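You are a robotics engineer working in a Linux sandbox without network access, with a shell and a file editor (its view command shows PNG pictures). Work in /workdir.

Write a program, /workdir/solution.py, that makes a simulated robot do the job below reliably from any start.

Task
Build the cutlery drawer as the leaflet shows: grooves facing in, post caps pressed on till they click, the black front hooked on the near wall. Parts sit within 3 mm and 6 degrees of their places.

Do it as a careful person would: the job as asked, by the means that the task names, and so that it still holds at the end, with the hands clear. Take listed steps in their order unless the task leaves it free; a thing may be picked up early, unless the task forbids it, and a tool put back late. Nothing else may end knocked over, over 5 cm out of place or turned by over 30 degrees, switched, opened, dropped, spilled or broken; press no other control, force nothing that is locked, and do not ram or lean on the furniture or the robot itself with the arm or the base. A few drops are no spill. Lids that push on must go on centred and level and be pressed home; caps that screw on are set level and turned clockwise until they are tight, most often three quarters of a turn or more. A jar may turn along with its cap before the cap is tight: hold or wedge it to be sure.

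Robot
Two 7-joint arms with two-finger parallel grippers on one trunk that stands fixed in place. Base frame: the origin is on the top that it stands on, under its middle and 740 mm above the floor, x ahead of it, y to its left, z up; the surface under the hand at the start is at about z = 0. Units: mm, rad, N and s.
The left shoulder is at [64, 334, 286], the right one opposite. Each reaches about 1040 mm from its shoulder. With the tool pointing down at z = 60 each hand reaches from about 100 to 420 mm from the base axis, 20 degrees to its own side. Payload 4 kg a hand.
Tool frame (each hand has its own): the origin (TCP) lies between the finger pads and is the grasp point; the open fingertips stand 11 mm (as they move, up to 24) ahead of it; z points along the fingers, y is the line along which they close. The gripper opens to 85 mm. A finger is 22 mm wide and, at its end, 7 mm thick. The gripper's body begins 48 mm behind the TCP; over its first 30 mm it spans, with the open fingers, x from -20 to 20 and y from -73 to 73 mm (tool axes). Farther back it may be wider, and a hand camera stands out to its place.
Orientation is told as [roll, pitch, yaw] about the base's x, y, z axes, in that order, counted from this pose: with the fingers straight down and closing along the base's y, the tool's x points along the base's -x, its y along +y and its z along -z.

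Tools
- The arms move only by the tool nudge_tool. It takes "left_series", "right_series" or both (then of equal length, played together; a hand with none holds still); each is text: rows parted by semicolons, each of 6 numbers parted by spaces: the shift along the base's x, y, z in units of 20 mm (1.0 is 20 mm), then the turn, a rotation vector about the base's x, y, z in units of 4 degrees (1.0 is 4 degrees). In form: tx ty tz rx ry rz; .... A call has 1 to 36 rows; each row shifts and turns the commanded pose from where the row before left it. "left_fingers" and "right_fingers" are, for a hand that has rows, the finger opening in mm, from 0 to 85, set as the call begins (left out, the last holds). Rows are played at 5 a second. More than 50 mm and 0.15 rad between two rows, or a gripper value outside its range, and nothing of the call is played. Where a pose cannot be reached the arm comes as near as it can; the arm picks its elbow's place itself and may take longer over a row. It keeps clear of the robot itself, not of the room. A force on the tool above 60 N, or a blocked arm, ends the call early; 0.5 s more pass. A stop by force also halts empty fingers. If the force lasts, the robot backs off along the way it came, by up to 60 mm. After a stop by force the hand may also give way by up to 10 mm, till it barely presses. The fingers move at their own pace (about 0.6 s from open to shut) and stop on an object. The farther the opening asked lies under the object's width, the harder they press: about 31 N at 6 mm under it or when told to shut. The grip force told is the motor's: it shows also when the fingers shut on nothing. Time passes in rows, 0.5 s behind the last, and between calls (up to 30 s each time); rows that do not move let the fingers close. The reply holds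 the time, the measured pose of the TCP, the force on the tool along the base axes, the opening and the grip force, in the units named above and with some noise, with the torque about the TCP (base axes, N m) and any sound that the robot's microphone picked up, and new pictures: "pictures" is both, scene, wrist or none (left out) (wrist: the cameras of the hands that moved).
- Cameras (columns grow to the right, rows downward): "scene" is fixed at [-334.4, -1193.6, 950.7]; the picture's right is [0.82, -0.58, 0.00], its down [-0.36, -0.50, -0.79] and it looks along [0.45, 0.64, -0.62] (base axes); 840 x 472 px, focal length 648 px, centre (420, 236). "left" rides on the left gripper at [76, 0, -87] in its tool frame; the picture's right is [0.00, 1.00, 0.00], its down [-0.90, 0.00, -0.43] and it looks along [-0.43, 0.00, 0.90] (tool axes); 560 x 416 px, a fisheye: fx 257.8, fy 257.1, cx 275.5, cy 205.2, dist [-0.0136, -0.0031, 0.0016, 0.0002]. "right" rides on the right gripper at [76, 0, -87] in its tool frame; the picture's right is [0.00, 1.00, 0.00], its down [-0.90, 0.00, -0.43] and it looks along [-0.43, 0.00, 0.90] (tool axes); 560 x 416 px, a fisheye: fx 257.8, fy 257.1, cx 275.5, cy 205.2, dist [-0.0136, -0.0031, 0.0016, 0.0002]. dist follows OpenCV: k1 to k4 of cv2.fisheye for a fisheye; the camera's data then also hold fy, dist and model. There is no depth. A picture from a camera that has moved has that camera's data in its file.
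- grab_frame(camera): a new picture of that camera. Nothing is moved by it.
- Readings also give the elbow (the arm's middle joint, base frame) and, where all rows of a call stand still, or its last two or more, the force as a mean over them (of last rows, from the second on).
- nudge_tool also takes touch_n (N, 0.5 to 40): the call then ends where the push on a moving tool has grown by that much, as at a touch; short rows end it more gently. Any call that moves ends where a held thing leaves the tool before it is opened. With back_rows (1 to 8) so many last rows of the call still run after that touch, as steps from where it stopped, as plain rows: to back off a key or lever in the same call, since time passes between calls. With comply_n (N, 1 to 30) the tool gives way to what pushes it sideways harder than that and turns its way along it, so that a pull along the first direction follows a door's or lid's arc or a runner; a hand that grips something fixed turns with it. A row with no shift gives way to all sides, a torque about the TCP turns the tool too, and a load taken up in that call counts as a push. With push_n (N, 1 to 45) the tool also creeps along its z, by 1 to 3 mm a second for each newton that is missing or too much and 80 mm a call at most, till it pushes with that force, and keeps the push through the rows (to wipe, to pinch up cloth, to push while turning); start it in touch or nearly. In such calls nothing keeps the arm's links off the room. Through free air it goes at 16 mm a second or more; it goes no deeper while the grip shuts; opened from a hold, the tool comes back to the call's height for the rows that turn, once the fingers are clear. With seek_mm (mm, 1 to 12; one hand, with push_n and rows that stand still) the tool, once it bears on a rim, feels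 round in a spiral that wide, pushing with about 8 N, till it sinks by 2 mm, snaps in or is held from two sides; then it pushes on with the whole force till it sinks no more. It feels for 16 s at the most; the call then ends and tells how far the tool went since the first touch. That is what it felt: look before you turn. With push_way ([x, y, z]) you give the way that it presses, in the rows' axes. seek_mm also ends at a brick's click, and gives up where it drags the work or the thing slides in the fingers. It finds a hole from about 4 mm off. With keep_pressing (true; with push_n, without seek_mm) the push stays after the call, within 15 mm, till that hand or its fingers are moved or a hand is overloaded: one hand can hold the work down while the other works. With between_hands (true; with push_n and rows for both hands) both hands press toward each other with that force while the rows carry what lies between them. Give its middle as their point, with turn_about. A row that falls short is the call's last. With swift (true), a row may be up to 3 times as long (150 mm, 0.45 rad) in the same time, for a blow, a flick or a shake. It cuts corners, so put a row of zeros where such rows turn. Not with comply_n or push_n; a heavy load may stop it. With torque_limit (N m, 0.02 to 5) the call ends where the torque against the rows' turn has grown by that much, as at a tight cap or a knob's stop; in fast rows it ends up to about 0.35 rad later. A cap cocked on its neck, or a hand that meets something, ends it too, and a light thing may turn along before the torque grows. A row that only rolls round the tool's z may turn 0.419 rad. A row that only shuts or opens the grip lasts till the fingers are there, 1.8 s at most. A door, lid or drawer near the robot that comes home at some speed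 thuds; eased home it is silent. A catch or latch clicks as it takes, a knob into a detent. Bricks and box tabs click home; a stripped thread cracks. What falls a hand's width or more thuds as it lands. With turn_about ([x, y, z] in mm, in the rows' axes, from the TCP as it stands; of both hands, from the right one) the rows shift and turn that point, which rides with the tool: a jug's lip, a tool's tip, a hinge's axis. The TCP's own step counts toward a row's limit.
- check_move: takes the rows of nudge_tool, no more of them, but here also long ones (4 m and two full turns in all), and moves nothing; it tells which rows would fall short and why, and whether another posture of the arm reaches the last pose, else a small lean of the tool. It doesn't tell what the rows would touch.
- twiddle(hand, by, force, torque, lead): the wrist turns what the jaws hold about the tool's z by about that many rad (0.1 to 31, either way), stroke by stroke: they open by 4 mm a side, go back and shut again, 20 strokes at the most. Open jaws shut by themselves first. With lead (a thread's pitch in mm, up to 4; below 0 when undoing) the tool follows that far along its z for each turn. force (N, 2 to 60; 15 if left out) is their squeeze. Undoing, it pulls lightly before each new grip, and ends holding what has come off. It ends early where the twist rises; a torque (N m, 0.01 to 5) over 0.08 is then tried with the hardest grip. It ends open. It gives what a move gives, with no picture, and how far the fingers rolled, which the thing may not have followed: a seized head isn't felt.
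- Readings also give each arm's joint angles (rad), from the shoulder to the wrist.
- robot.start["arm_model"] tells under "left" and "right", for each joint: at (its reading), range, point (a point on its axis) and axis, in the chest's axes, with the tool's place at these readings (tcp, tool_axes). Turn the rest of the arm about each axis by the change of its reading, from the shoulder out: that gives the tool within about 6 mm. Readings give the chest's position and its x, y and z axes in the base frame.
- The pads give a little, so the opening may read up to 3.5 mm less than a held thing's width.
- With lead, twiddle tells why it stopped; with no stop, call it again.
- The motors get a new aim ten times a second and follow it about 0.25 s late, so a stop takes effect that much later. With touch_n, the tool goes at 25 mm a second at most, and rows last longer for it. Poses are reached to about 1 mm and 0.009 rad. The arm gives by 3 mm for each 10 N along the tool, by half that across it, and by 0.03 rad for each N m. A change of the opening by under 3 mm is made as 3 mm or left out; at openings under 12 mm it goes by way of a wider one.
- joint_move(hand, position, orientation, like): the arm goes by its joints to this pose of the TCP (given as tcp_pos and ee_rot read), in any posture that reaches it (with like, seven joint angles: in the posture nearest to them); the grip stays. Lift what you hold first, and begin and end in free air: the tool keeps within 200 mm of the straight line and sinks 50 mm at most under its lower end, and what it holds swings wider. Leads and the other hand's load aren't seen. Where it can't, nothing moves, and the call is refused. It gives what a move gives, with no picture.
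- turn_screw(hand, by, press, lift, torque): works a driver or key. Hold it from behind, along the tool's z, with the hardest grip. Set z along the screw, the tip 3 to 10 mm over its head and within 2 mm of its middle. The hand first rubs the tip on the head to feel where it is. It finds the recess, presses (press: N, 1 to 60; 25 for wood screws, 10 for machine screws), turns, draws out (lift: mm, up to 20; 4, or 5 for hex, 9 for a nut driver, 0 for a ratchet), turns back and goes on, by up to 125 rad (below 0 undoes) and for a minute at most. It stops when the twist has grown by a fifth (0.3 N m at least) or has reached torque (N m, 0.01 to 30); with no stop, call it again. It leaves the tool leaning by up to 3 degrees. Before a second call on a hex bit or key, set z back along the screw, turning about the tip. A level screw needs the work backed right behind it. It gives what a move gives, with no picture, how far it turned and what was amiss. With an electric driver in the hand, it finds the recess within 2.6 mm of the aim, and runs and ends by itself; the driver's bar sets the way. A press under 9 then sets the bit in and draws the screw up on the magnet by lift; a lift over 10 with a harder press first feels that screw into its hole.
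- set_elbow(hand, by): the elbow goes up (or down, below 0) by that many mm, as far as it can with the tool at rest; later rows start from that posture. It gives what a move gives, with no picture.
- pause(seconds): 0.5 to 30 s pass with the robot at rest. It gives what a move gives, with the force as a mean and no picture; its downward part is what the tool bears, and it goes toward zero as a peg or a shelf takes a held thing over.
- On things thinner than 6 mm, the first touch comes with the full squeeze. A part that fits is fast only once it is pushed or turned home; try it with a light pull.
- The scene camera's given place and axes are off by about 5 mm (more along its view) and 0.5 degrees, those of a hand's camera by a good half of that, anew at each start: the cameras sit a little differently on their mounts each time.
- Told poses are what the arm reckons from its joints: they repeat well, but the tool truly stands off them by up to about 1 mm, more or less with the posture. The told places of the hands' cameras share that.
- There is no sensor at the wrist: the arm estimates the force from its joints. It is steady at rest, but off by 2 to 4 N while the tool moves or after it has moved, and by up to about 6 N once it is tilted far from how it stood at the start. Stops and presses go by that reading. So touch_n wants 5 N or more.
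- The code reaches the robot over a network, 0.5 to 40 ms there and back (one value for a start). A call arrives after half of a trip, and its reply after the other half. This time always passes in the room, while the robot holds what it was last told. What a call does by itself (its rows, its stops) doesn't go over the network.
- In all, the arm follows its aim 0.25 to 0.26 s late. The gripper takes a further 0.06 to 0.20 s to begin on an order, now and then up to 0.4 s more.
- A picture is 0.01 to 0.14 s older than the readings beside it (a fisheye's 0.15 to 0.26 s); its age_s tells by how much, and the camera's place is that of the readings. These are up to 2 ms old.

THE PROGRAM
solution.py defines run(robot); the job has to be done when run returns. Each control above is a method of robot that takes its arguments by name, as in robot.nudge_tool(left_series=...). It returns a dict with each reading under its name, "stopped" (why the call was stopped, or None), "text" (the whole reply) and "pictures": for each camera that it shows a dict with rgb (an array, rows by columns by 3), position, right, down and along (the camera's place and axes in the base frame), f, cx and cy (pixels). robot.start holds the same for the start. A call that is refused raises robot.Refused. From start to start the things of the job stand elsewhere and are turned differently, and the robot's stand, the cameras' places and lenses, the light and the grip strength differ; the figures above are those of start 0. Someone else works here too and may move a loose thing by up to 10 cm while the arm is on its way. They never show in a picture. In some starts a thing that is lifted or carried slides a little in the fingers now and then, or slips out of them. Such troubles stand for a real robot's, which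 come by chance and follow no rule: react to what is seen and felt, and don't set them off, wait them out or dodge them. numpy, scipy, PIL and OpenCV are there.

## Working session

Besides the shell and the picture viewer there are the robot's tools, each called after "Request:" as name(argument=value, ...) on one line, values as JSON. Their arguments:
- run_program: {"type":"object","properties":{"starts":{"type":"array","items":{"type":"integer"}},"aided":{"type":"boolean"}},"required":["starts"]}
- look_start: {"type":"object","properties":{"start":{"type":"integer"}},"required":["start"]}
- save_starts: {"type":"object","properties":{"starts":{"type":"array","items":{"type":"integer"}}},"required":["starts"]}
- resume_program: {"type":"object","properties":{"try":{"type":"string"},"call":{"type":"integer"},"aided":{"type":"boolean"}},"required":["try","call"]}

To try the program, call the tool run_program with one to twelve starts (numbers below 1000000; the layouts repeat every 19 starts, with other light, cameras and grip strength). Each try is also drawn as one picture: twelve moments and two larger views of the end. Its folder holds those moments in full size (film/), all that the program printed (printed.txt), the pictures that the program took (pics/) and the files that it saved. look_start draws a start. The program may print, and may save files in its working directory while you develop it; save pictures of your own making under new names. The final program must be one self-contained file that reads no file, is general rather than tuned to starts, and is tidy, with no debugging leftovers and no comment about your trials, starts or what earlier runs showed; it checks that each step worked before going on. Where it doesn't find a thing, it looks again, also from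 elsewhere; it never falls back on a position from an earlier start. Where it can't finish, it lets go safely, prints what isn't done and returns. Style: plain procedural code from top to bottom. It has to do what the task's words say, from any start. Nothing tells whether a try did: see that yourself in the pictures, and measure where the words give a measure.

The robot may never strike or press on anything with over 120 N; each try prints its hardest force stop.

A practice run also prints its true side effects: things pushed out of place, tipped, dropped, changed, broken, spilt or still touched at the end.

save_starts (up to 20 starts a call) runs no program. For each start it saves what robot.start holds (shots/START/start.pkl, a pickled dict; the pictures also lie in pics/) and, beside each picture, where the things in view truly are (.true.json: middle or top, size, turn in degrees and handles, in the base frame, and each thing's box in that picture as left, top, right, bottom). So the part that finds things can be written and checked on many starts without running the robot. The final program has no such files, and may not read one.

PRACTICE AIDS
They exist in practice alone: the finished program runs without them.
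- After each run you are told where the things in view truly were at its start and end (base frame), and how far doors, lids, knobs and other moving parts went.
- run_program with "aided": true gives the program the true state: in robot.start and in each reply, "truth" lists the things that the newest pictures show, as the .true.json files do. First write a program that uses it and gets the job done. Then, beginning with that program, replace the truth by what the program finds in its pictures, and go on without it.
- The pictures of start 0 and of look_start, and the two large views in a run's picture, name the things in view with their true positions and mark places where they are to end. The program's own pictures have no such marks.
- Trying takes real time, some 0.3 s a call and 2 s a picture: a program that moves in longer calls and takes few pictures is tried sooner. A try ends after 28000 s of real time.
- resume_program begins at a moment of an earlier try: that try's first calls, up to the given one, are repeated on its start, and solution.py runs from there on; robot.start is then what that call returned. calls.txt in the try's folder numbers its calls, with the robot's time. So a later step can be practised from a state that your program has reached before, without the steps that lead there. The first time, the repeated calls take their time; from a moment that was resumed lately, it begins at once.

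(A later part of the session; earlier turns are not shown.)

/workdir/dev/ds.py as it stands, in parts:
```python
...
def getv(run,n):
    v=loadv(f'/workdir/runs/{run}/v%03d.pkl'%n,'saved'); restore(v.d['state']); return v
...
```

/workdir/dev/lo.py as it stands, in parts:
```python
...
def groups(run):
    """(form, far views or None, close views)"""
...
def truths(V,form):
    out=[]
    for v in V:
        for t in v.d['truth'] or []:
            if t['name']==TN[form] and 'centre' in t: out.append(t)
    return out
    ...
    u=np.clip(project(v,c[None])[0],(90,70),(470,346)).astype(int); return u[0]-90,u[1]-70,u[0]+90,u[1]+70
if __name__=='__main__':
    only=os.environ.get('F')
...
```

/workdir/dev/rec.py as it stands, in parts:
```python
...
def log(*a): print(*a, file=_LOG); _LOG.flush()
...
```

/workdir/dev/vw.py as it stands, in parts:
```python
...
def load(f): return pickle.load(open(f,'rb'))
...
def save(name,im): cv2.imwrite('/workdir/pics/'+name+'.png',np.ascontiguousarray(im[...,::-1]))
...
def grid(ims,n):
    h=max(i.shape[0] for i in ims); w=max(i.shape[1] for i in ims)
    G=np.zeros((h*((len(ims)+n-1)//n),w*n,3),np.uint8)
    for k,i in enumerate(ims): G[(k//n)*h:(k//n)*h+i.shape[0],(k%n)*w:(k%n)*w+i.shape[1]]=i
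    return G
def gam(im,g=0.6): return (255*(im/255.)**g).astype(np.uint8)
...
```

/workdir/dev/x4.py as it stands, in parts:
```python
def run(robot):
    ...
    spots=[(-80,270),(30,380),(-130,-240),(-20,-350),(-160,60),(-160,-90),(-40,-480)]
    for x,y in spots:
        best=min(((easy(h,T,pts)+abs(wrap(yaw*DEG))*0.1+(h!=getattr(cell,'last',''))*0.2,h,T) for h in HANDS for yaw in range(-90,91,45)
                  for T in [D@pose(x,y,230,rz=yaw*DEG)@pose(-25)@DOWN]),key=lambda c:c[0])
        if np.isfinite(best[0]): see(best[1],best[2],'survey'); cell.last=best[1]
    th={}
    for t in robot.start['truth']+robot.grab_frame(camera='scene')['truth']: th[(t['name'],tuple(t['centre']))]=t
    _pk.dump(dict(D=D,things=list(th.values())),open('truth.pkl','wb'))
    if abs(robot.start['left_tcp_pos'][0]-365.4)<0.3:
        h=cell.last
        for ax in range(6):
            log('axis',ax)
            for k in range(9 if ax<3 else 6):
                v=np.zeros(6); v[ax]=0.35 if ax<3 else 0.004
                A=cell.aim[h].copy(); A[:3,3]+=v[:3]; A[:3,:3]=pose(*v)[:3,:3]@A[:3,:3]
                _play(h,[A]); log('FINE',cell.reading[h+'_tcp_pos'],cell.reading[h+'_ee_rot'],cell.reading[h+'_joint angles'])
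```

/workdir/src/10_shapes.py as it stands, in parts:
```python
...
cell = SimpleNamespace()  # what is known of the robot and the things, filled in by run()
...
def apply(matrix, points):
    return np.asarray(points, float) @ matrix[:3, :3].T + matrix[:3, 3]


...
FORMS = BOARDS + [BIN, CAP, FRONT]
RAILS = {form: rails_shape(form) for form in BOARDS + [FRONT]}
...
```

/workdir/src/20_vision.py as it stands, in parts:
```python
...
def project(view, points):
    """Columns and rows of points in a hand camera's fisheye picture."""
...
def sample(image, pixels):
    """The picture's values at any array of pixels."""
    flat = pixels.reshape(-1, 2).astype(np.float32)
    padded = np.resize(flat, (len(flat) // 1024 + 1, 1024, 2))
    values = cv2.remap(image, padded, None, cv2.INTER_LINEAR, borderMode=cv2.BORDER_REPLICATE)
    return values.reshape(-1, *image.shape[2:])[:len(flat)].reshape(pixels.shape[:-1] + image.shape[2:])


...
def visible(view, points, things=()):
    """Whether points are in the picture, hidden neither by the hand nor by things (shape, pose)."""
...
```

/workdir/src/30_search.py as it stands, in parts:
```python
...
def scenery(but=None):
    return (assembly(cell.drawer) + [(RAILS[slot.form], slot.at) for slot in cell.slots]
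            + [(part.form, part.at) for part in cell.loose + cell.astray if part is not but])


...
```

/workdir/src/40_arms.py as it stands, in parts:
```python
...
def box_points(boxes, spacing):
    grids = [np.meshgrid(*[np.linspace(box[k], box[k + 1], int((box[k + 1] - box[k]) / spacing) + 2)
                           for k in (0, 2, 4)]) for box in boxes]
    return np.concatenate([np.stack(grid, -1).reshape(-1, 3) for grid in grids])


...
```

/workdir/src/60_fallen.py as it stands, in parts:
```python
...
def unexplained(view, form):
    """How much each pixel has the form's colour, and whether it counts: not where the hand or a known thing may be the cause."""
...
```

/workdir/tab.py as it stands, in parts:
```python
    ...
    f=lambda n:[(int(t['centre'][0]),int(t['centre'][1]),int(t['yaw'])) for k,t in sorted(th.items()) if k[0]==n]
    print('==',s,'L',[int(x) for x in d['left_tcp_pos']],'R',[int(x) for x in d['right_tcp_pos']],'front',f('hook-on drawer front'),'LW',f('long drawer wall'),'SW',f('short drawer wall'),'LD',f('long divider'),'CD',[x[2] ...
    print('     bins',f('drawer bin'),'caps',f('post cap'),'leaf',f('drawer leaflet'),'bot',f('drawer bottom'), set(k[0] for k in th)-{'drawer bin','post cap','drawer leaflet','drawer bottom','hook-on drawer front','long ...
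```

View /workdir/pics/t.png

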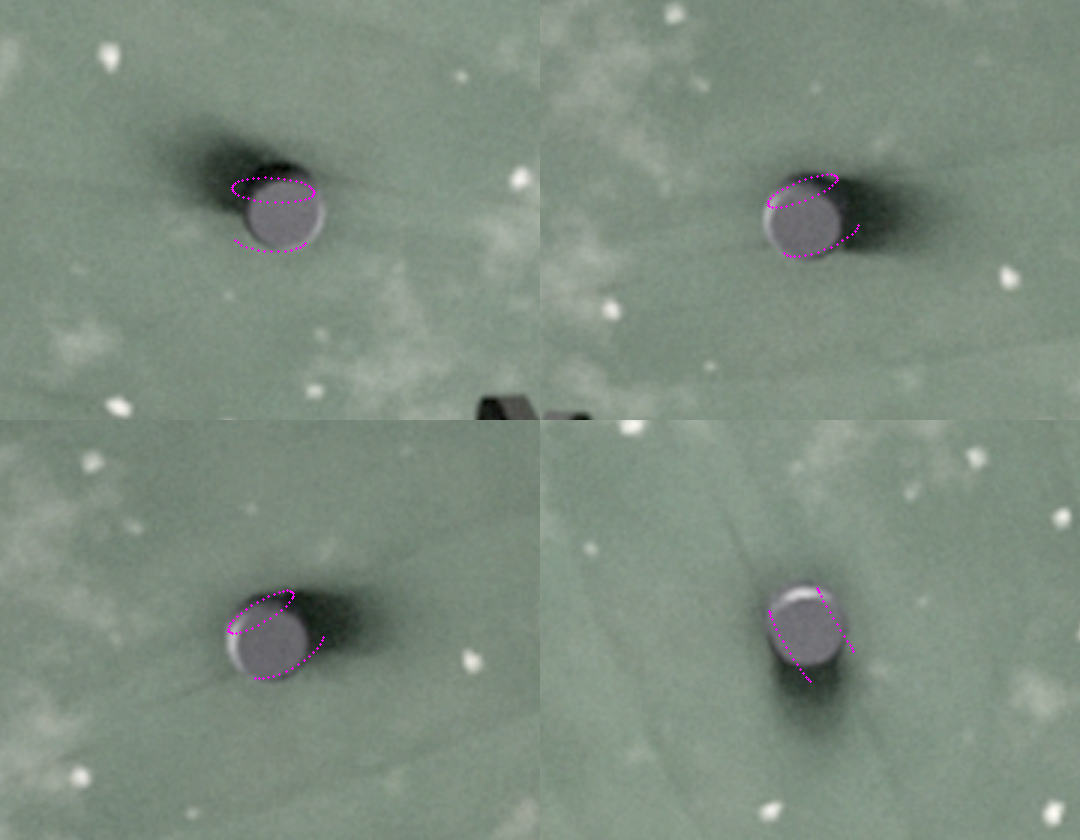

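```bash
cd /workdir; cat > /tmp/tc.py <<'EOF'
exec(open('/workdir/dev/lo.py').read().replace("__name__=='__main__'","False"))
rows=[]
for a in sys.argv[1:]:
    run,_,ks=a.partition(':')
    for g in groups(run):
        if str(g[2][-1]) in ks.split(','):
            V=[getv(run,n) for n in g[2]]; m=np.mean([v.camera[:3,3] for v in V],0)
            t=min(truths(V,g[0]),key=lambda t:np.linalg.norm(np.array(t['centre'])[:2]-m[:2])); print(run,g[2],t['centre'],t['tilt'])
            for v in (V*2)[:4]:
                u=np.clip(project(v,np.array([t['centre']]))[0],(30,30),(530,386)).astype(int)
                rows.append(gam(up(v.u8[u[1]-24:u[1]+24,u[0]-24:u[0]+24],3),0.7))
save('t',grid(rows,8))
EOF
python /tmp/tc.py 018_start54:23,27,31,68 018_start65:23,27,31,35,55,59 018_start59:76,80,84 018_start61:25
```

```text
018_start54 [20, 21, 22, 23] [272.0, 177.0, 12.0] 90
018_start54 [24, 25, 26, 27] [469.0, -342.0, 12.0] 90
018_start54 [28, 29, 30, 31] [467.0, -352.0, 8.0] 0
018_start54 [65, 66, 67, 68] [472.0, -215.0, 8.0] 0
018_start65 [20, 21, 22, 23] [143.0, -180.0, 8.0] 0
018_start65 [24, 25, 26, 27] [56.0, -736.0, 8.0] 180
018_start65 [28, 29, 30, 31] [61.0, -736.0, 12.0] 84
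018_start65 [32, 33, 34, 35] [57.0, -734.0, 8.0] 180
018_start65 [52, 53, 54, 55] [58.0, -733.0, 12.0] 90
018_start65 [56, 57, 58, 59] [55.0, -734.0, 8.0] 0
018_start59 [73, 74, 75, 76] [330.0, -87.0, 8.0] 0
018_start59 [77, 78, 79, 80] [107.0, -735.0, 12.0] 90
018_start59 [81, 82, 83, 84] [106.0, -736.0, 8.0] 0
018_start61 [22, 23, 24, 25] [154.0, 131.0, 8.0] 0
```

View /workdir/pics/t.png

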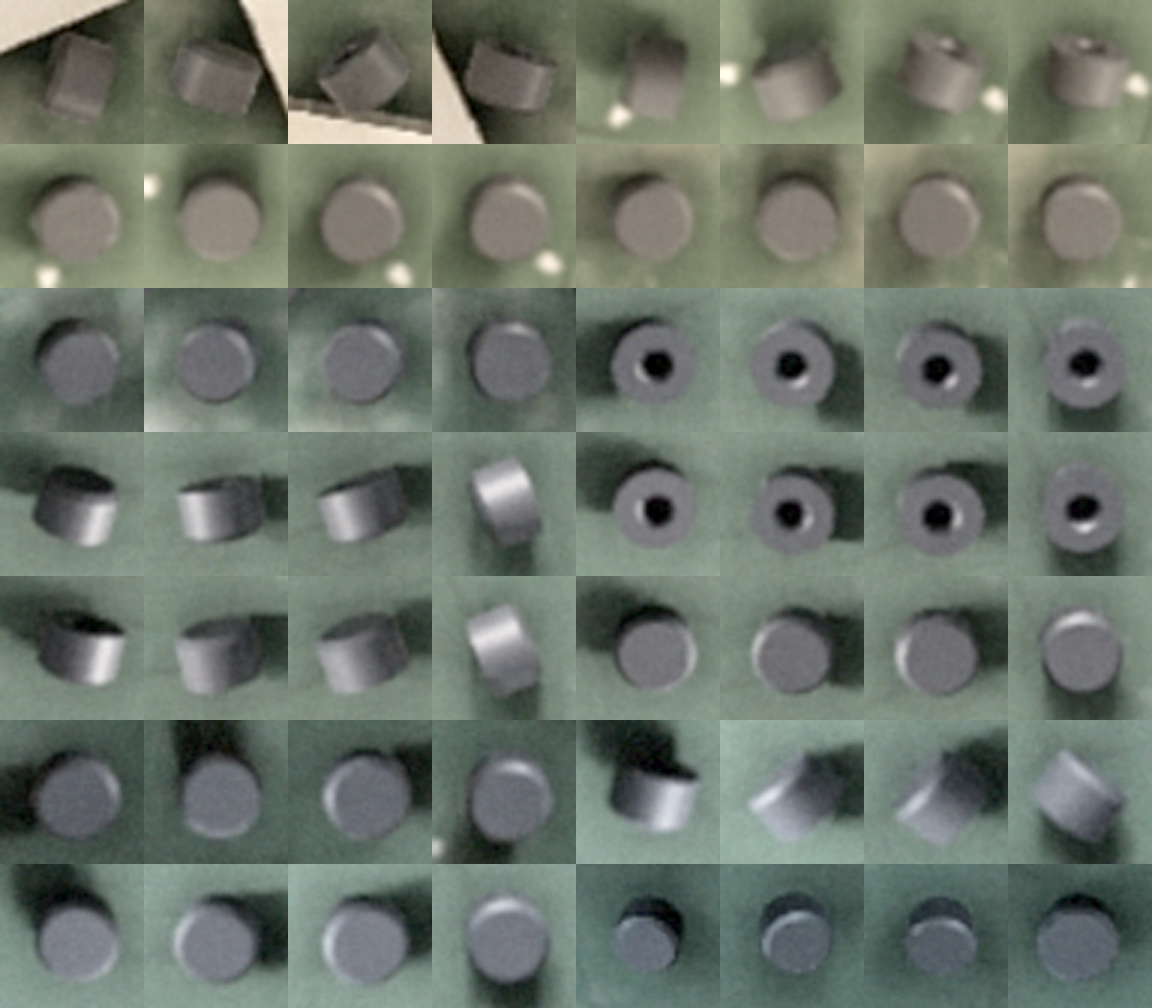

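```bash
cd /workdir; grep -n -B14 -A3 "fell short" runs/018_start54/log.txt | cut -c1-260 | head -70; echo ......; grep -n -B8 -A1 "fell short" runs/018_start63/log.txt | cut -c1-300 | head -50
```

```text
468-  584.9 l 7 to [239.9 600.1 330. ] err [ 0.9  0.1 -1.4] [-0.2  0.3 -0.3] F [2.1, -1.7, -1.2] M [0.22, 0.12, -0.06] w 85.1 E 123  
469-  588.0 r 9 to [ 211.9 -364.8  251.4] err [-0.  -0.3  0.2] [ 0.2  0.1 -0.1] F [0.6, 0.8, 0.5] M [-0.12, 0.13, -0.03] w 74.4 E 82  
470-  590.1 r 8 to [ 186.9 -155.9  181.8] err [ 0.4 -0.8 -0.2] [-0.3  0.4 -0.1] F [0.7, -0.8, 1.3] M [0.13, 0.18, -0.15] w 74.4 E 9  
471-  592.2 r 8 to [165.   26.9  96.7] err [ 0.4 -0.6  0.6] [-0.5  0.   0.1] F [-1.2, 0.6, 0.7] M [-0.12, 0.02, 0.15] w 74.4 E 58  
472-  595.2 r 12 to [159.   36.8  53.2] err [ 0.3 -0.8 -0.8] [-0.5  0.  -0. ] F [0.9, 1.3, 1.3] M [-0.2, 0.31, 0.2] w 74.4 E 64 {'touch_n': 7} 
473-  597.2 r 3 to [159.   36.8  53.2] err [ 0.5 -0.9 -0.6] [ 0.3 -0.1 -0. ] F [1.2, 0.7, 2.0] M [-0.17, 0.3, 0.11] w 56.1 E 66  
474-  598.7 r 5 to [159.   36.8  78.2] err [ 0.7 -0.8 -0.4] [0.3 0.  0. ] F [-1.3, 1.6, 0.1] M [-0.11, -0.13, -0.12] w 56.1 E 63 {'touch_n': 12} 
475-  600.2 r 4 to [159.   36.8 163.2] err [ 0.7 -1.1 -0.4] [0.3 0.  0. ] F [-1.1, 1.6, 0.3] M [-0.38, -0.01, -0.15] w 56.1 E 48  
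476-  602.9 r 7 to [248.6  49.5 202.1] err [-0.6 -0.5 -1.3] [ 0.1 -0.1  0.2] F [-1.1, 1.0, -0.2] M [-0.22, 0.13, 0.04] w 55.7 E 45  
477-  605.3 r 7 to [353.2  64.3 233.7] err [-0.9 -0.9 -1.8] [ 0.2 -0.1  0. ] F [-0.7, 0.3, -0.3] M [-0.19, 0.12, 0.01] w 55.7 E 49  
478-# elbow [-110.   50.   18.]
479-  609.0 l 10 to [296.5 376.1 310.4] err [-19.1  72.8   4.8] [  5.   -7.  -21.2] F [1.3, 0.1, 0.0] M [-0.18, 0.04, 0.29] w 85.1 E 401  
480-# elbow [-304.  149.  214.]
481-  610.6 l 9 to [347.1 174.5 293.7] err [-70.3 273.7  21.5] [ 32.7 -14.5 -78.9] F [1.7, -0.5, -0.5] M [-0.07, 0.12, 0.32] w 85.1 E 400  
482:# TROUBLE the left hand did not get there (it fell short)
483-# elbow [-304.  149.  214.]
484-  613.4 l 7 to [239.9 600.1 330. ] err [-0.4 -0.2 -0.2] [-0.2 -0.1 -0. ] F [0.7, -0.2, 0.8] M [0.19, 0.0, -0.01] w 85.1 E 250  
485-  615.7 r 7 to [248.5  48.7 202.9] err [0.3 0.2 0.3] [ 0.1 -0.1  0.2] F [-0.2, 0.8, 0.4] M [-0.22, 0.16, 0.17] w 55.7 E 43  
--
514-  653.3 l 7 to [168.9  86.4 166.5] err [ 7.2 59.8 17. ] [-0.2 -0.1 49.3] F [1.7, -0.7, 0.7] M [0.2, 0.0, 0.09] w 85.1 E 553  
515-# elbow [ 40. 424. 354.]
516-  654.9 l 6 to [162.6  35.6 152.2] err [ 13.5 110.6  31.3] [-0.2 -0.1 91.8] F [1.7, -0.7, 0.8] M [0.2, 0.0, 0.08] w 85.1 E 553  
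517-# truly [156.0, 43.0, 28.0] tilt 90 yaw 30.0 [0.0, 55.0]
518-# TROUBLE no hand gets to a place to look from
519-===== drill post cap 654.9 cpu 109
520-# elbow [ 40. 424. 354.]
521-  688.2 l 6 to [208.  372.9 256.6] err [ 0.7  0.3 -0.6] [ 0.2 -0.2 -0.1] F [0.5, -0.3, 0.4] M [-0.04, -0.06, -0.02] w 85.1 E 344  
522-# elbow [-239.  230.   92.]
523-  692.8 l 6 to [239.9 600.1 330. ] err [0.6 0.6 0. ] [-0.1 -0.1  0.3] F [0.9, -1.8, 0.6] M [0.36, -0.01, 0.14] w 85.1 E 103  
524-  695.1 r 8 to [ 214.  -278.5  250.6] err [-0.5  0.5 -1.1] [-0.1  0.1 -0. ] F [1.3, 0.0, 1.5] M [0.0, 0.34, -0.2] w 45.5 E 36  
525-  697.9 r 7 to [190.6   4.  181.5] err [ 1.1  0.1 -0.3] [ 0.1 -0.1 -0. ] F [0.1, 1.4, 0.9] M [-0.24, 0.03, -0.3] w 45.5 E 82  
526-# elbow [-78.  25.  10.]
527-  700.8 r 7 to [170.6 246.1  95.9] err [  1.2 -15.6  28.9] [-0.1 -0.1  0. ] F [0.0, 0.9, 0.5] M [-0.16, -0.15, -0.21] w 45.5 E 75  
528:# TROUBLE the right hand did not get there (it fell short)
529-  702.3 r 1 to [171.8 230.5 130. ] err [ 0.1 -0.3  0.9] [ 0.4  0.  -0.1] F [-0.4, 1.6, 1.0] M [-0.32, 0.11, -0.23] w 45.5 E 74  
530-# elbow [-73.  11.  12.]
531-  735.6 r 9 to [338.  -96.8 130. ] err [ 0.4 -0.6 -0.3] [ 0.2 -0.  -0.2] F [-0.9, 0.6, 0.7] M [-0.04, 0.25, -0.24] w 45.5 E 71  
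--
635-  840.0 l 10 to [179.4  55.3 166.3] err [14.8 75.9 25. ] [   0.1   -0.4 -137.3] F [0.5, -0.6, 0.1] M [0.1, 0.11, -0.04] w 85.1 E 538  
636-# elbow [ 51. 410. 346.]
637-  841.5 l 9 to [176.8  82.9 178.6] err [17.4 48.3 12.7] [-0.2  0.1 66.3] F [0.5, -0.5, 0.2] M [0.08, 0.11, -0.04] w 85.1 E 538  
638-# elbow [ 51. 410. 346.]
639-  843.1 l 9 to [159.4  35.1 166.3] err [34.8 96.1 25. ] [ -0.3   0.2 132.7] F [0.5, -0.5, 0.1] M [0.08, 0.1, -0.04] w 85.1 E 538  
640-# elbow [ 51. 410. 346.]
641-  844.7 l 4 to [181.3   0.5 166.3] err [ 12.9 130.7  25. ] [-0.3 -0.1  8.3] F [0.5, -0.5, 0.2] M [0.08, 0.11, -0.03] w 85.1 E 538  
642-# truly [444.0, -58.0, 28.0] tilt 0 yaw 113.0 [0.0, 56.0]
643-# TROUBLE no hand gets to a place to look from
644-===== drill post cap 844.7 cpu 206
645-# elbow [ 51. 410. 346.]
646-  876.7 l 6 to [345.9 -57.8 151.3] err [-151.7  189.    40. ] [-0.2 -0.1  1.2] F [0.6, -0.4, 0.1] M [0.06, 0.1, -0.05] w 45.1 E 538  
647-# elbow [ 51. 410. 346.]
648-  878.3 l 6 to [ 472.4 -214.9   95.2] err [-278.2  346.1   96.1] [-0.2 -0.1  2.1] F [0.6, -0.5, 0.3] M [0.06, 0.11, -0.04] w 45.1 E 538  
649:# TROUBLE the left hand did not get there (it fell short)
650-# elbow [ 51. 410. 346.]
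651-  910.9 l 6 to [217.3 365.6 260.5] err [-0.2  0.2  1. ] [-0.3 -0.   0.4] F [3.0, -1.4, -0.5] M [0.27, 0.35, -0.04] w 45.1 E 339  
652-# elbow [-222.  240.   92.]
......
690-  view 76 look_over 
691-# drawer [ 0.9 -0.8 -0.1] [ 0.   -0.   -0.09] 1092 0.86 [ 1.  -0.4  0.5  0.2 -0.2  0.3  0.3  0.1]
692-# built [ 0.7  0.2 -1. ] [ 0.02 -0.16 -0.03] 239 0.96
693-===== 5 cross divider 772.7 cpu 67
694-# elbow [ -49. -109.   24.]
695-  776.5 l 7 to [385.8 -20.3 170.1] err [24.6 67.8  9.7] [-1.5  0.9 15.3] F [0.2, -3.7, 2.0] M [0.29, -0.04, -0.09] w 45.1 E 298  
696-# elbow [-213. -142.  152.]
697-  778.2 l 6 to [ 322.8 -205.7  144.4] err [ 87.4 253.6  35.2] [-3.   5.2 56.8] F [0.7, -2.7, 1.5] M [0.32, -0.01, -0.06] w 45.1 E 276  
698:# TROUBLE the left hand did not get there (it fell short)
699-# elbow [-199. -140.  131.]
700-  780.2 l 8 to [ 323.  -161.8  144.3] err [ 86.2 209.3  35.1] [-3.1  5.2 56.5] F [0.9, -2.5, 1.0] M [0.3, 0.07, -0.04] w 45.1 E 285  
701:# TROUBLE the left hand did not get there (it fell short)
702-# elbow [-206. -140.  140.]
703-  782.2 l 8 to [ 323.9 -118.1  144. ] err [ 85.6 163.7  35.4] [-3.   5.2 56.2] F [1.4, -3.4, 1.2] M [0.56, 0.18, -0.08] w 45.1 E 280  
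704:# TROUBLE the left hand did not get there (it fell short)
705-# elbow [-202. -139.  135.]
```

```bash
cd /workdir; sed -n '455,468p;484,516p' runs/018_start54/log.txt | cut -c1-200; echo ......; sed -n '675,720p' runs/018_start63/log.txt | cut -c1-200; grep -c . runs/018_start63/calls.txt; grep -n "set_elbow" runs/018_start63/calls.txt | tail -5 | cut -c1-200; ls runs/018_start63 | grep -v '^v' | tr '\n' ' '
```

```text
# fit [155.  45.  50.] [ -9. -47.  42.] 0.19 352 0.58 0.09 0.0 5.41 0.99
# fit [154.  41.  32.] [ -2.  -0. -88.] 1.0 33 0.63 0.0 0.0 2.48 1.33
# fit [154.  41.  29.] [ -1. -88.  -1.] 1.0 99 0.6 0.0 0.0 0.41 1.5
# fit [156.  44.  25.] [-2.  3. 87.] 0.6 363 0.46 0.0 0.0 -5.35 1.02
# fit [156.  43.  28.] [ 0. 90.  0.] 1.0 110 0.62 0.03 0.0 0.43 1.6
# located bin [155.6  42.5  28.2] [ 0. 90.  0.] 1.6 0.63
# truly [155.0, 42.0, 28.0] tilt 90 yaw 30.0 [0.0, 55.0]
# rescue bin right 56.0 [ 6.71 25.04 28.   -0.27 -2.08  2.08] [378.84  67.79 205.92   0.98  -1.15  -2.43]
# rescue bin left 55.0 [-33.     0.    53.98   3.03  -0.     0.81] [ 377.74 -350.     -0.08   -0.     -0.     -1.57]
# elbow [108.  61.  23.]
  577.2 l 8 to [206.  234.2 214. ] err [ 0.3  0.4 -0.4] [-0.2  0.1  0. ] F [0.1, -2.1, 0.3] M [0.55, -0.2, -0.07] w 85.1 E 128  
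# elbow [ 51. 117.  16.]
  582.2 l 8 to [224.1 429.3 275.9] err [ 1.  -0.5 -0.8] [-0.2  0.1 -0.1] F [0.8, -2.2, 0.3] M [0.25, 0.11, -0.12] w 85.1 E 38  
  584.9 l 7 to [239.9 600.1 330. ] err [ 0.9  0.1 -1.4] [-0.2  0.3 -0.3] F [2.1, -1.7, -1.2] M [0.22, 0.12, -0.06] w 85.1 E 123  
  613.4 l 7 to [239.9 600.1 330. ] err [-0.4 -0.2 -0.2] [-0.2 -0.1 -0. ] F [0.7, -0.2, 0.8] M [0.19, 0.0, -0.01] w 85.1 E 250  
  615.7 r 7 to [248.5  48.7 202.9] err [0.3 0.2 0.3] [ 0.1 -0.1  0.2] F [-0.2, 0.8, 0.4] M [-0.22, 0.16, 0.17] w 55.7 E 43  
  617.5 r 6 to [159.5  35.9 177.6] err [0.9 0.9 0.3] [0.1 0.1 0. ] F [1.5, -0.7, 1.6] M [0.14, 0.29, -0.01] w 55.7 E 42  
  619.6 r 4 to [159.5  35.9 102.6] err [ 0.5 -0.3  0. ] [0.2 0.  0.1] F [-0.4, 0.5, 0.7] M [-0.16, 0.08, 0.19] w 55.7 E 59  
  622.1 r 10 to [159.5  35.9  55.1] err [ 0.2 -0.1 -0.2] [0.2 0.  0.1] F [-1.1, 0.5, 0.0] M [-0.05, 0.06, -0.02] w 55.7 E 67 {'touch_n': 12} 
  623.6 r 4 to [159.5  35.9  47.6] err [0.3 0.1 5. ] [ 0.1 -0.   0.1] F [-1.2, 0.7, 1.3] M [-0.29, -0.07, 0.16] w 55.7 E 67 {'touch_n': 10} ['stopped in row 4 (right hand): the force on the tool chang
# set down 0.03
  625.1 r 3 to [159.8  36.   52.6] err [0. 0. 0.] [ 0.  0. -0.] F [-1.1, 0.8, 0.7] M [-0.28, -0.03, 0.16] w 74.4 E 67  
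  626.5 r 4 to [165.7  25.8  96. ] err [ 0.4 -0.3 -0. ] [ 0.1 -0.1 -0. ] F [0.4, 1.6, 0.9] M [-0.41, 0.05, 0.07] w 74.4 E 64  
  627.8 r 3 to [166.1  25.5 130. ] err [-0.1 -0.3 -0.2] [0. 0. 0.] F [1.4, 1.7, 1.1] M [-0.31, 0.36, -0.11] w 74.4 E 58  
  629.9 r 8 to [ 190.7 -183.   196.7] err [ 0.6 -0.8 -1. ] [0.2 0.2 0.1] F [0.3, 0.3, 2.3] M [-0.14, 0.29, -0.08] w 74.4 E 21  
  632.2 r 8 to [ 215.3 -391.4  263.3] err [ 0.5 -1.4 -0.1] [ 0.2  0.2 -0.1] F [1.5, 0.5, 1.4] M [-0.05, 0.41, -0.27] w 74.4 E 82  
  634.5 r 8 to [ 239.9 -599.9  330. ] err [ 0.8 -2.  -0.9] [ 0.  -0.3 -0. ] F [0.0, 0.1, 1.0] M [-0.07, 0.43, -0.2] w 74.4 E 6  
# elbow [-233.   53.   78.]
  638.9 l 7 to [201.3 324.8 241.1] err [ 0.  -0.3  0.2] [ 0.4 -0.2  0.1] F [1.0, 0.6, 0.1] M [0.11, -0.05, 0.13] w 85.1 E 444  
# elbow [-259.  329.  148.]
  642.4 l 7 to [162.6  49.5 152.2] err [13.9 97.  31.1] [ 0.2 -0.2  2.3] F [0.9, 0.4, 0.5] M [-0.08, -0.04, 0.16] w 85.1 E 554  
# elbow [ 40. 423. 356.]
  644.0 l 11 to [169.3 117.3 172.4] err [ 6.8 28.9 11.1] [-0.2 -0.1 81.4] F [1.7, -0.7, 0.7] M [0.2, 0.01, 0.09] w 85.1 E 554  
# elbow [ 41. 424. 355.]
  645.5 l 11 to [162.1  88.7 161.8] err [14.  57.5 21.7] [ -0.3   0.  163.1] F [1.7, -0.7, 0.7] M [0.2, 0.01, 0.08] w 85.1 E 553  
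# elbow [ 40. 424. 354.]
  647.1 l 10 to [155.6  62.6 152.2] err [20.5 83.6 31.3] [   0.2   -0.2 -122.6] F [1.7, -0.7, 0.7] M [0.21, 0.01, 0.08] w 85.1 E 553  
# elbow [ 40. 424. 354.]
  648.6 l 10 to [169.3 104.6 172.8] err [ 6.8 41.6 10.7] [-0.2  0.  71.9] F [1.7, -0.7, 0.7] M [0.2, 0.0, 0.09] w 85.1 E 553  
# elbow [ 40. 424. 354.]
  650.2 l 10 to [162.4  63.6 162.5] err [13.7 82.6 21. ] [ -0.2   0.1 144.1] F [1.7, -0.7, 0.7] M [0.2, 0.01, 0.08] w 85.1 E 553  
# elbow [ 40. 424. 354.]
  651.8 l 10 to [155.6  22.5 152.2] err [ 20.5 123.7  31.3] [   0.2   -0.1 -143.8] F [1.7, -0.7, 0.6] M [0.19, 0.0, 0.09] w 85.1 E 553  
# elbow [ 40. 424. 354.]
  653.3 l 7 to [168.9  86.4 166.5] err [ 7.2 59.8 17. ] [-0.2 -0.1 49.3] F [1.7, -0.7, 0.7] M [0.2, 0.0, 0.09] w 85.1 E 553  
# elbow [ 40. 424. 354.]
  654.9 l 6 to [162.6  35.6 152.2] err [ 13.5 110.6  31.3] [-0.2 -0.1 91.8] F [1.7, -0.7, 0.8] M [0.2, 0.0, 0.08] w 85.1 E 553  
......
  view 75 take_aim true-est [ 0.1  0.3 -0.1] tilt 0 foot [95.0, 137.0]
# held [0.   0.03 0.  ] [ 0.    0.   -0.09] 62 0.92
# shift -0.88
# sag 0.19
# drawer [ 0.8  0.1 -0.2] [ 0.01 -0.   -0.07] 847 0.84 [ 0.2 -0.2  0.8  0.4  0.   0.  -0.  -0. ]
  750.5 l 4 to [390.3 170.3 120.7] err [ 0.2  1.1 -0.7] [ 0.1 -0.1  0.2] F [-0.2, -1.0, 2.2] M [0.26, -0.02, 0.02] w 5.9 E 114 {'touch_n': 12} 
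  762.9 l 57 to [390.3 170.3 105.7] err [ 0.7 -1.5  2. ] [ 0.3 -0.3  0.1] F [0.2, 0.3, 2.0] M [0.24, -0.05, -0.01] w 5.9 E 140  
# pushed [0.4 1.3] -5.97
  765.4 l 10 to [390.3 170.3  56.2] err [-0.1 -1.2  1.5] [ 0.2 -0.1  0.1] F [1.0, -1.5, 2.5] M [0.27, 0.17, -0.09] w 5.9 E 151 {'touch_n': 12} 
  767.0 l 4 to [390.3 170.3  48.7] err [ 0.4 -1.1  5.3] [ 0.2 -0.2  0.1] F [0.8, -1.3, 3.0] M [0.05, 0.1, 0.03] w 5.9 E 151 {'touch_n': 10} ['stopped in row 4 (left hand): the force on the tool change
# lowered 0 0.33 False
  768.3 l 3 to [390.7 169.2  54. ] err [0.  0.1 0. ] [-0. -0. -0.] F [0.8, -1.5, 2.3] M [0.13, 0.11, 0.02] w 25.9 E 151  
  769.5 l 3 to [390.7 169.2  94. ] err [ 0.3 -0.2 -0.1] [-0.  -0.1 -0. ] F [1.1, -2.1, 3.0] M [0.26, 0.23, -0.11] w 25.9 E 156  
# elbow [ -77. -131.   38.]
  772.0 l 4 to [459.4 195.9 200. ] err [-0.5 -0.1  0.2] [-0.3  0.  -0.1] F [0.9, 0.0, 1.5] M [-0.11, 0.19, 0.0] w 85.3 E 121  
  view 76 look_over 
# drawer [ 0.9 -0.8 -0.1] [ 0.   -0.   -0.09] 1092 0.86 [ 1.  -0.4  0.5  0.2 -0.2  0.3  0.3  0.1]
# built [ 0.7  0.2 -1. ] [ 0.02 -0.16 -0.03] 239 0.96
===== 5 cross divider 772.7 cpu 67
# elbow [ -49. -109.   24.]
  776.5 l 7 to [385.8 -20.3 170.1] err [24.6 67.8  9.7] [-1.5  0.9 15.3] F [0.2, -3.7, 2.0] M [0.29, -0.04, -0.09] w 45.1 E 298  
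# elbow [-213. -142.  152.]
  778.2 l 6 to [ 322.8 -205.7  144.4] err [ 87.4 253.6  35.2] [-3.   5.2 56.8] F [0.7, -2.7, 1.5] M [0.32, -0.01, -0.06] w 45.1 E 276  
# TROUBLE the left hand did not get there (it fell short)
# elbow [-199. -140.  131.]
  780.2 l 8 to [ 323.  -161.8  144.3] err [ 86.2 209.3  35.1] [-3.1  5.2 56.5] F [0.9, -2.5, 1.0] M [0.3, 0.07, -0.04] w 45.1 E 285  
# TROUBLE the left hand did not get there (it fell short)
# elbow [-206. -140.  140.]
  782.2 l 8 to [ 323.9 -118.1  144. ] err [ 85.6 163.7  35.4] [-3.   5.2 56.2] F [1.4, -3.4, 1.2] M [0.56, 0.18, -0.08] w 45.1 E 280  
# TROUBLE the left hand did not get there (it fell short)
# elbow [-202. -139.  135.]
  785.9 l 9 to [348.6 244.8 233.4] err [-0.5  0.1 -0.1] [-0.7 -0.4  0. ] F [0.8, -1.3, 2.4] M [0.16, 0.05, 0.01] w 45.1 E 242  
# elbow [-127. -192.   76.]
  789.9 l 8 to [294.3 422.4 281.7] err [-0.7  0.3 -0.3] [-0.1 -0.2  0.1] F [-0.1, -1.5, 0.7] M [0.19, -0.05, 0.03] w 45.1 E 96  
# elbow [-45.  85.  10.]
  793.5 l 8 to [240.1 599.9 330. ] err [-1.   0.7 -0.5] [-0.1 -0.1  0.2] F [-0.9, -2.0, 1.2] M [0.25, -0.18, -0.03] w 45.1 E 7  
  796.1 r 6 to [ 269.8 -384.9  228.8] err [ 0.4 -0.7 -0.3] [-0.1  0.2  0.1] F [2.0, -1.4, 0.9] M [-0.04, -0.02, -0.02] w 44.8 E 43  
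  797.6 r 5 to [ 294.5 -205.6  144.4] err [-0.3  0.  -1.4] [-0.7  0.1  0.4] F [-0.2, -1.1, -1.5] M [-0.05, -0.27, -0.03] w 44.8 E 62  
  view 77 approach 
# near 0.64 0.92
# pre cross divider right [ 308.   -205.73    3.98    0.      0.     -0.  ] [ 20.8    0.   -45.69   0.    -0.16  -0.  ] 6.0
  800.1 r 2 to [ 328.8 -205.8  109.7] err [-0.3 -0.5  0.1] [ 0.2  0.1 -0.2] F [-0.7, -3.0, 0.1] M [0.28, -0.08, 0.09] w 25.9 E 78  
  801.0 r 2 to [ 328.8 -205.8   75.7] err [-0.5 -0.2  0.2] [ 0.2  0.2 -0.2] F [-0.7, -1.9, 0.1] M [0.14, -0.28, 0.03] w 25.9 E 81  
  802.8 r 6 to [ 328.8 -205.8   49.7] err [-0.1 -0.1  0.5] [ 0.2  0.2 -0.2] F [0.6, -1.4, -0.4] M [0.05, -0.11, 0.05] w 25.9 E 84 {'touch_n': 7} 
  804.1 r 3 to [ 328.8 -205.8   49.7] err [-0.1 -0.1  0.6] [ 0.2  0.2 -0.2] F [0.6, -1.3, -0.1] M [0.04, -0.13, 0.06] w 5.9 E 84  
  806.6 r 6 to [ 328.8 -205.8  149.7] err [-0.9  0.2  0.4] [ 0.2  0.2 -0.2] F [-0.2, -1.1, -2.4] M [-0.11, -0.19, -0.1] w 5.9 E 69  
507
416:416 787.8 s set_elbow
418:418 791.2 s set_elbow
433:433 815.4 s set_elbow
456:456 863.6 s set_elbow
464:464 879.3 s set_elbow
calls.txt film film.png log.txt pics printed.txt s00.pkl s01.pkl s02.pkl s03.pkl s04.pkl s05.pkl solution.py 
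```

```bash
cd /workdir; python - <<'EOF'
import pickle,glob,numpy as np
s=pickle.load(open(sorted(glob.glob('shots/*/start.pkl'))[0],'rb'))
m=s['arm_model']
for h in m:
    print(h); 
    for k,v in m[h].items(): print('  ',k,np.round(np.array(v,float),3).tolist())
EOF
for r in runs/016_* runs/018_*; do echo -n "$(basename $r):$(grep -c 'fell short' $r/log.txt)/$(grep -c '# elbow' $r/log.txt) "; done
```

```text
left
   at [0.826, 0.645, 0.069, 0.803, -0.041, 1.694, 2.366]
   range [[-3.054, 3.054], [-2.199, 2.199], [-3.054, 3.054], [0.035, 2.531], [-3.054, 3.054], [-2.042, 2.042], [-3.054, 3.054]]
   point [[60.0, 330.0, -128.3], [64.0, 333.6, 0.0], [154.3, 245.0, 168.2], [235.6, 147.4, 336.0], [378.7, -2.1, 361.5], [453.6, -75.9, 374.6], [453.5, -76.1, 207.2]]
   axis [[0.0, 0.0, -1.0], [0.735, 0.678, 0.0], [0.407, -0.442, 0.799], [0.696, 0.716, 0.041], [0.708, -0.695, 0.124], [0.701, 0.713, 0.0], [0.0, -0.0, -1.0]]
   slides [0.0, 0.0, 0.0, 0.0, 0.0, 0.0, 0.0]
   tcp [453.6, -76.1, 65.1]
   tool_axes [[-1.0, 0.0, -0.0], [0.0, 1.0, -0.0], [0.0, -0.0, -1.0]]
right
   at [-0.956, 0.426, 0.467, 1.384, -0.192, 1.374, -1.72]
   range [[-3.054, 3.054], [-2.199, 2.199], [-3.054, 3.054], [0.035, 2.531], [-3.054, 3.054], [-2.042, 2.042], [-3.054, 3.054]]
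   point [[60.0, -330.0, -128.3], [55.6, -333.1, 0.0], [100.6, -407.7, 191.6], [156.9, -477.5, 382.0], [193.0, -678.7, 340.6], [208.5, -781.5, 320.1], [208.9, -781.8, 152.7]]
   axis [[0.0, 0.0, 1.0], [0.817, 0.577, 0.0], [-0.238, 0.337, -0.911], [0.966, 0.18, -0.186], [-0.144, 0.97, 0.193], [0.989, 0.146, 0.001], [-0.002, 0.002, 1.0]]
   slides [0.0, 0.0, 0.0, 0.0, 0.0, 0.0, 0.0]
   tcp [209.2, -782.1, 10.6]
   tool_axes [[-1.0, 0.002, -0.002], [0.002, 1.0, -0.002], [0.002, -0.002, -1.0]]
016_start40:0/9 016_start41:0/7 016_start42:0/17 016_start43:0/8 016_start44:0/16 016_start45:2/31 016_start46:0/9 016_start47:0/9 016_start48:0/16 016_start49:0/17 016_start50:0/14 016_start51:0/14 018_start54:3/60 018_start55:0/6 018_start56:0/21 018_start57:0/9 018_start58:0/20 018_start59:0/37 018_start60:0/31 018_start61:0/27 018_start62:0/29 018_start63:3/47 018_start64:0/18 018_start65:0/39 
```

```bash
cd /workdir; python dev/ev2.py 018_start57 | cut -c1-200; export OMP_NUM_THREADS=1; python - <<'EOF'
exec(open('/workdir/dev/lo.py').read().replace("__name__=='__main__'","False"))
for g in groups('018_start57'): print(g[0].name,g[1],g[2])
import pickle,glob
for f in sorted(glob.glob('shots/*/start.pkl')):
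    s=pickle.load(open(f,'rb')); print(f.split('/')[1],np.round(s['left_tcp_pos']),np.round(s['right_tcp_pos']),end=' | ')
EOF
```

```text
--- 018_start57 late
5 cd t321: DROP 
   v38 L cd[270 -552 36] (0 -0 90) s1.5 T d[0 0 -1] t0 z16-58 R:cd r6 sd-1 
   v42 L cd[260 -568 23] (-0 -0 90) s1.42 T d[1 1 -1] t0 z4-46
7 cd t531: DROP 
   v57 L cd[360 -377 51] (-3 -74 15) s0.85 
   v61 L cd[337 -365 66] (-16 34 51) s0.97 
   v65 L cd[348 -381 58] (6 83 -3) s0.94 T d[58 66 43] t116 z0-32 <<cd is not found where it was lost>> 
   v76 L cd[365 -167 30] (-1 -40 50) s0.61 
   v80 L cd[440 -226 39] (2 -1 88) s1.02 
   v84 L cd[356 -312 22] (0 -84 -6) s1.09 T d[16 -32 -11] t0 z12-54 <<no hand can stand the fallen cd up>> 
   v88 L cd[354 -337 90] (-11 -64 23) s1.01 
   v92 L cd[357 -377 21] (-4 -82 7) s0.93 
   v96 L cd[344 -387 60] (-30 58 9) s1.03 T d[3 -42 27] t0 z12-54 R:cd r42 R:cd l6 <<cd is not in the fingers>> 
   v104 L cd[355 -376 24] (4 76 13) s1.06 
   v108 L cd[365 -385 29] (-8 -36 53) s0.67 
   v112 L cd[358 -395 84] (-11 -41 46) s0.81 T d[17 -50 51] t0 z12-54 <<no hand can stand the fallen cd up>> 
   v116 L cd[364 -376 50] (0 77 13) s0.87 
   v120 L cd[358 -376 31] (-0 -77 13) s0.96 
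   v124 L cd[369 -395 88] (-24 -61 16) s0.88 T d[28 -51 56] t0 z12-54 <<cd is not found where it was lost>>
cross divider [31, 32, 33, 34] [35, 36, 37, 38]
cross divider None [39, 40, 41, 42]
cross divider [50, 51, 52, 53] [54, 55, 56, 57]
cross divider None [58, 59, 60, 61]
cross divider None [62, 63, 64, 65]
cross divider None [73, 74, 75, 76]
cross divider None [77, 78, 79, 80]
cross divider None [81, 82, 83, 84]
cross divider None [85, 86, 87, 88]
cross divider None [89, 90, 91, 92]
cross divider None [93, 94, 95, 96]
cross divider [97, 98, 99, 100] [101, 102, 103, 104]
cross divider None [105, 106, 107, 108]
cross divider None [109, 110, 111, 112]
cross divider None [113, 114, 115, 116]
cross divider None [117, 118, 119, 120]
cross divider None [121, 122, 123, 124]
0 [454. -76. 351.] [ 209. -782.  296.] | 1 [365. 556. 351.] [452.  86. 287.] | 10 [414. 608. 349.] [372.  54. 309.] | 11 [510. 577. 258.] [373.  47. 252.] | 12 [471. 587. 253.] [372.  56. 295.] | 13 [423. 535. 330.] [376.  14. 322.] | 14 [466. 590. 276.] [375.  23. 300.] | 15 [542. -43. 335.] [ 442. -497.  250.] | 16 [436. 451. 298.] [376.  14. 278.] | 17 [444. 587. 258.] [453.  81. 300.] | 18 [376.  -7. 275.] [ 411. -614.  338.] | 2 [543. -24. 304.] [ 378. -500.  311.] | 3 [374. -46. 248.] [ 429. -618.  261.] | 4 [410. 631. 287.] [376.   9. 246.] | 5 [460. 485. 321.] [370.  67. 336.] | 6 [478. 581. 305.] [376.  18. 315.] | 7 [539. -66. 319.] [ 382. -538.  351.] | 8 [372. -59. 332.] [ 168. -662.  320.] | 9 [414. 608. 317.] [375.  27. 250.] | 
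```

```bash
cd /workdir; cat > /tmp/t3.py <<'EOF'
exec(open('/workdir/dev/ds.py').read())
run=sys.argv[1]; form=FORMS[int(sys.argv[2])]; out=[]
for n in sys.argv[3:]:
    v=getv(run,int(n)); u=unexplained(v,form)
    out+=[gam(v.u8,0.7),np.uint8(np.dstack([u[...,0]*255,u[...,0]*255,(1-u[...,1])*120+u[...,0]*135]))]
save('t',grid(out,4)[::1,::1] if len(out)<5 else cv2.resize(grid(out,4),None,fx=0.7,fy=0.7,interpolation=cv2.INTER_AREA))
EOF
python /tmp/t3.py 018_start57 3 50 51 52 53
```

```text
(no output)
```

View /workdir/pics/t.png

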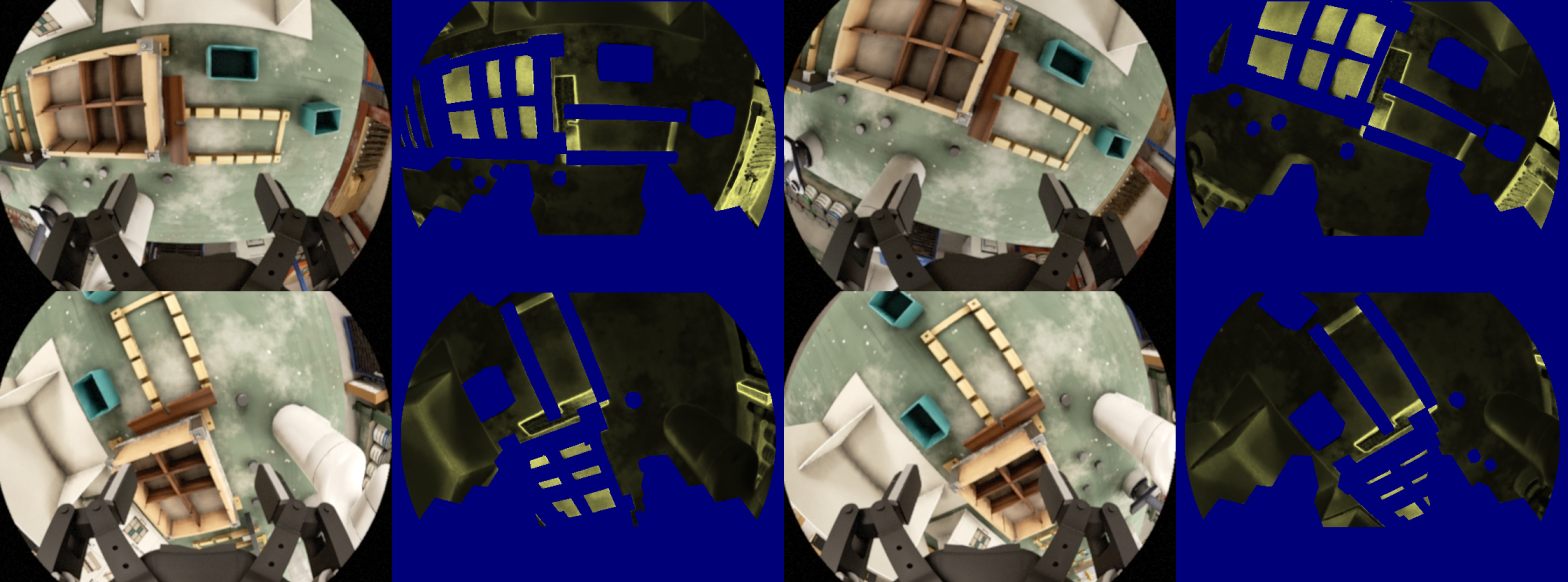

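```bash
cd /workdir; cat > /tmp/tb.py <<'EOF'
exec(open('/workdir/dev/lo.py').read().replace("__name__=='__main__'","False"))
runs=[os.path.basename(d) for d in sorted(glob.glob('runs/016_*'))]
def tints(v,P):
    red, green, blue = cv2.split(np.log(cv2.GaussianBlur(v.rgb, (0, 0), 0.7) / cell.white[v.hand] + 0.05))
    return sample(np.dstack([red - blue, green - (red + blue) / 2, green]),project(v,P))
D={}
for run in runs:
    for f in sorted(glob.glob(f'runs/{run}/v*.pkl'))[19::2]:
        v=getv(run,int(f[-7:-4]))
        if cell.load or v.tag not in('look_over','approach'): continue
        sc=scenery()
        for p in cell.loose:
            if p.form in RAILS and np.linalg.norm(v.camera[:3,3]-p.at[:3,3])<330:
                L,T,H=p.form.size
                for key,P0 in (('side',box_points([(-L/2+8,L/2-8,s*(T/2+.3),s*(T/2+.3),14,H-6) for s in(-1,1)],9)),('top',box_points([(-L/2+8,L/2-8,-.5,-.4,H+.3,H+.3)],9))):
                    P=apply(p.at,P0); P=P[visible(v,P,sc)]
                    if len(P): D.setdefault((p.form.colour,key),[]).append(tints(v,P))
        if len(cell.built)>3 and np.linalg.norm(v.camera[:3,3]-cell.drawer[:3,3])<330:
            P=apply(cell.drawer,box_points([(-75,75,-115,115,12.3,12.3)],11)); P=P[visible(v,P,sc)]
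            if len(P): D.setdefault(('floor',min(len(cell.built),8)>5),[]).append(tints(v,P))
for run,n,c in (('018_start57',50,(291,-448,16)),):
    v=getv(run,n); print(tints(v,np.array([[291,-448,18.],[320,-448,18]])))
pickle.dump(D,open('/tmp/D.pkl','wb'))
import matplotlib; matplotlib.use('Agg'); import matplotlib.pyplot as plt
fig,ax=plt.subplots(2,4,figsize=(16,8))
for a,(k,X) in zip(ax.flat,D.items()):
    X=np.concatenate(X); X=X[::len(X)//3000+1]; print(k,len(X),np.round(np.percentile(X,[10,50,90],axis=0).T.astype(float),2).tolist())
    a.scatter(X[:,0],X[:,2],c=X[:,1],s=3,vmin=-.3,vmax=.2,cmap='jet'); a.set_title(str(k)); a.set_xlim(-.3,1.8); a.set_ylim(-3,.5); a.grid()
plt.tight_layout(); plt.savefig('pics/t.png',dpi=80)
EOF
OMP_NUM_THREADS=1 python /tmp/tb.py
```

```text
[[ 0.49517488 -0.0034406  -1.6403687 ]
 [ 1.4196281   0.00713174 -1.7239314 ]]Traceback (most recent call last):
  File "/tmp/tb.py", line 24, in <module>
    import matplotlib; matplotlib.use('Agg'); import matplotlib.pyplot as plt
    ^^^^^^^^^^^^^^^^^
ModuleNotFoundError: No module named 'matplotlib'
```

```bash
cd /workdir; cat > /tmp/tb2.py <<'EOF'
import pickle,numpy as np,cv2
D=pickle.load(open('/tmp/D.pkl','rb')); ims=[]
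for k,X in D.items():
    X=np.concatenate(X); X=X[::len(X)//4000+1]; print(k,len(X),np.round(np.percentile(X,[10,50,90],axis=0).T.astype(float),2).tolist())
    im=np.full((350,315,3),255,np.uint8)
    for w in np.arange(0,1.8,.5): cv2.line(im,(int((w+.3)*150),0),(int((w+.3)*150),350),(200,200,200))
    for l in range(-2,1): cv2.line(im,(0,int((.5-l)*100)),(315,int((.5-l)*100)),(200,200,200))
    for w,g,l in X: cv2.circle(im,(int((w+.3)*150),int((.5-l)*100)),0,(0,int(np.clip(128+g*800,0,255)),int(np.clip(128-g*800,0,255))))
    cv2.putText(im,str(k),(5,15),0,.5,(0,0,0)); ims.append(im)
cv2.imwrite('pics/t.png',np.vstack([np.hstack(ims[:4]),np.hstack(ims[4:8])]))
EOF
python /tmp/tb2.py
```

```text
('black', 'side') 3466 [[-0.02, 0.07, 0.28], [-0.05, 0.0, 0.07], [-2.84, -2.72, -2.33]]
('black', 'top') 3848 [[-0.18, -0.11, -0.07], [-0.04, -0.02, -0.01], [-1.52, -1.24, -0.26]]
('brown', 'side') 3592 [[0.3, 0.61, 0.95], [-0.08, -0.04, 0.04], [-2.57, -1.37, -0.89]]
('brown', 'top') 3818 [[0.4, 0.72, 0.89], [-0.07, -0.04, -0.01], [-1.41, -1.08, -0.76]]
('floor', False) 3021 [[0.15, 0.24, 0.48], [-0.01, 0.01, 0.02], [-1.73, -0.94, -0.34]]
('floor', True) 3237 [[0.2, 0.37, 0.58], [-0.03, 0.01, 0.05], [-2.5, -1.69, -1.21]]
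('pale', 'side') 2300 [[0.32, 0.5, 0.78], [0.02, 0.04, 0.07], [-1.74, -0.68, -0.2]]
('pale', 'top') 1272 [[0.39, 0.48, 0.53], [0.04, 0.05, 0.07], [-0.21, -0.11, -0.02]]
```

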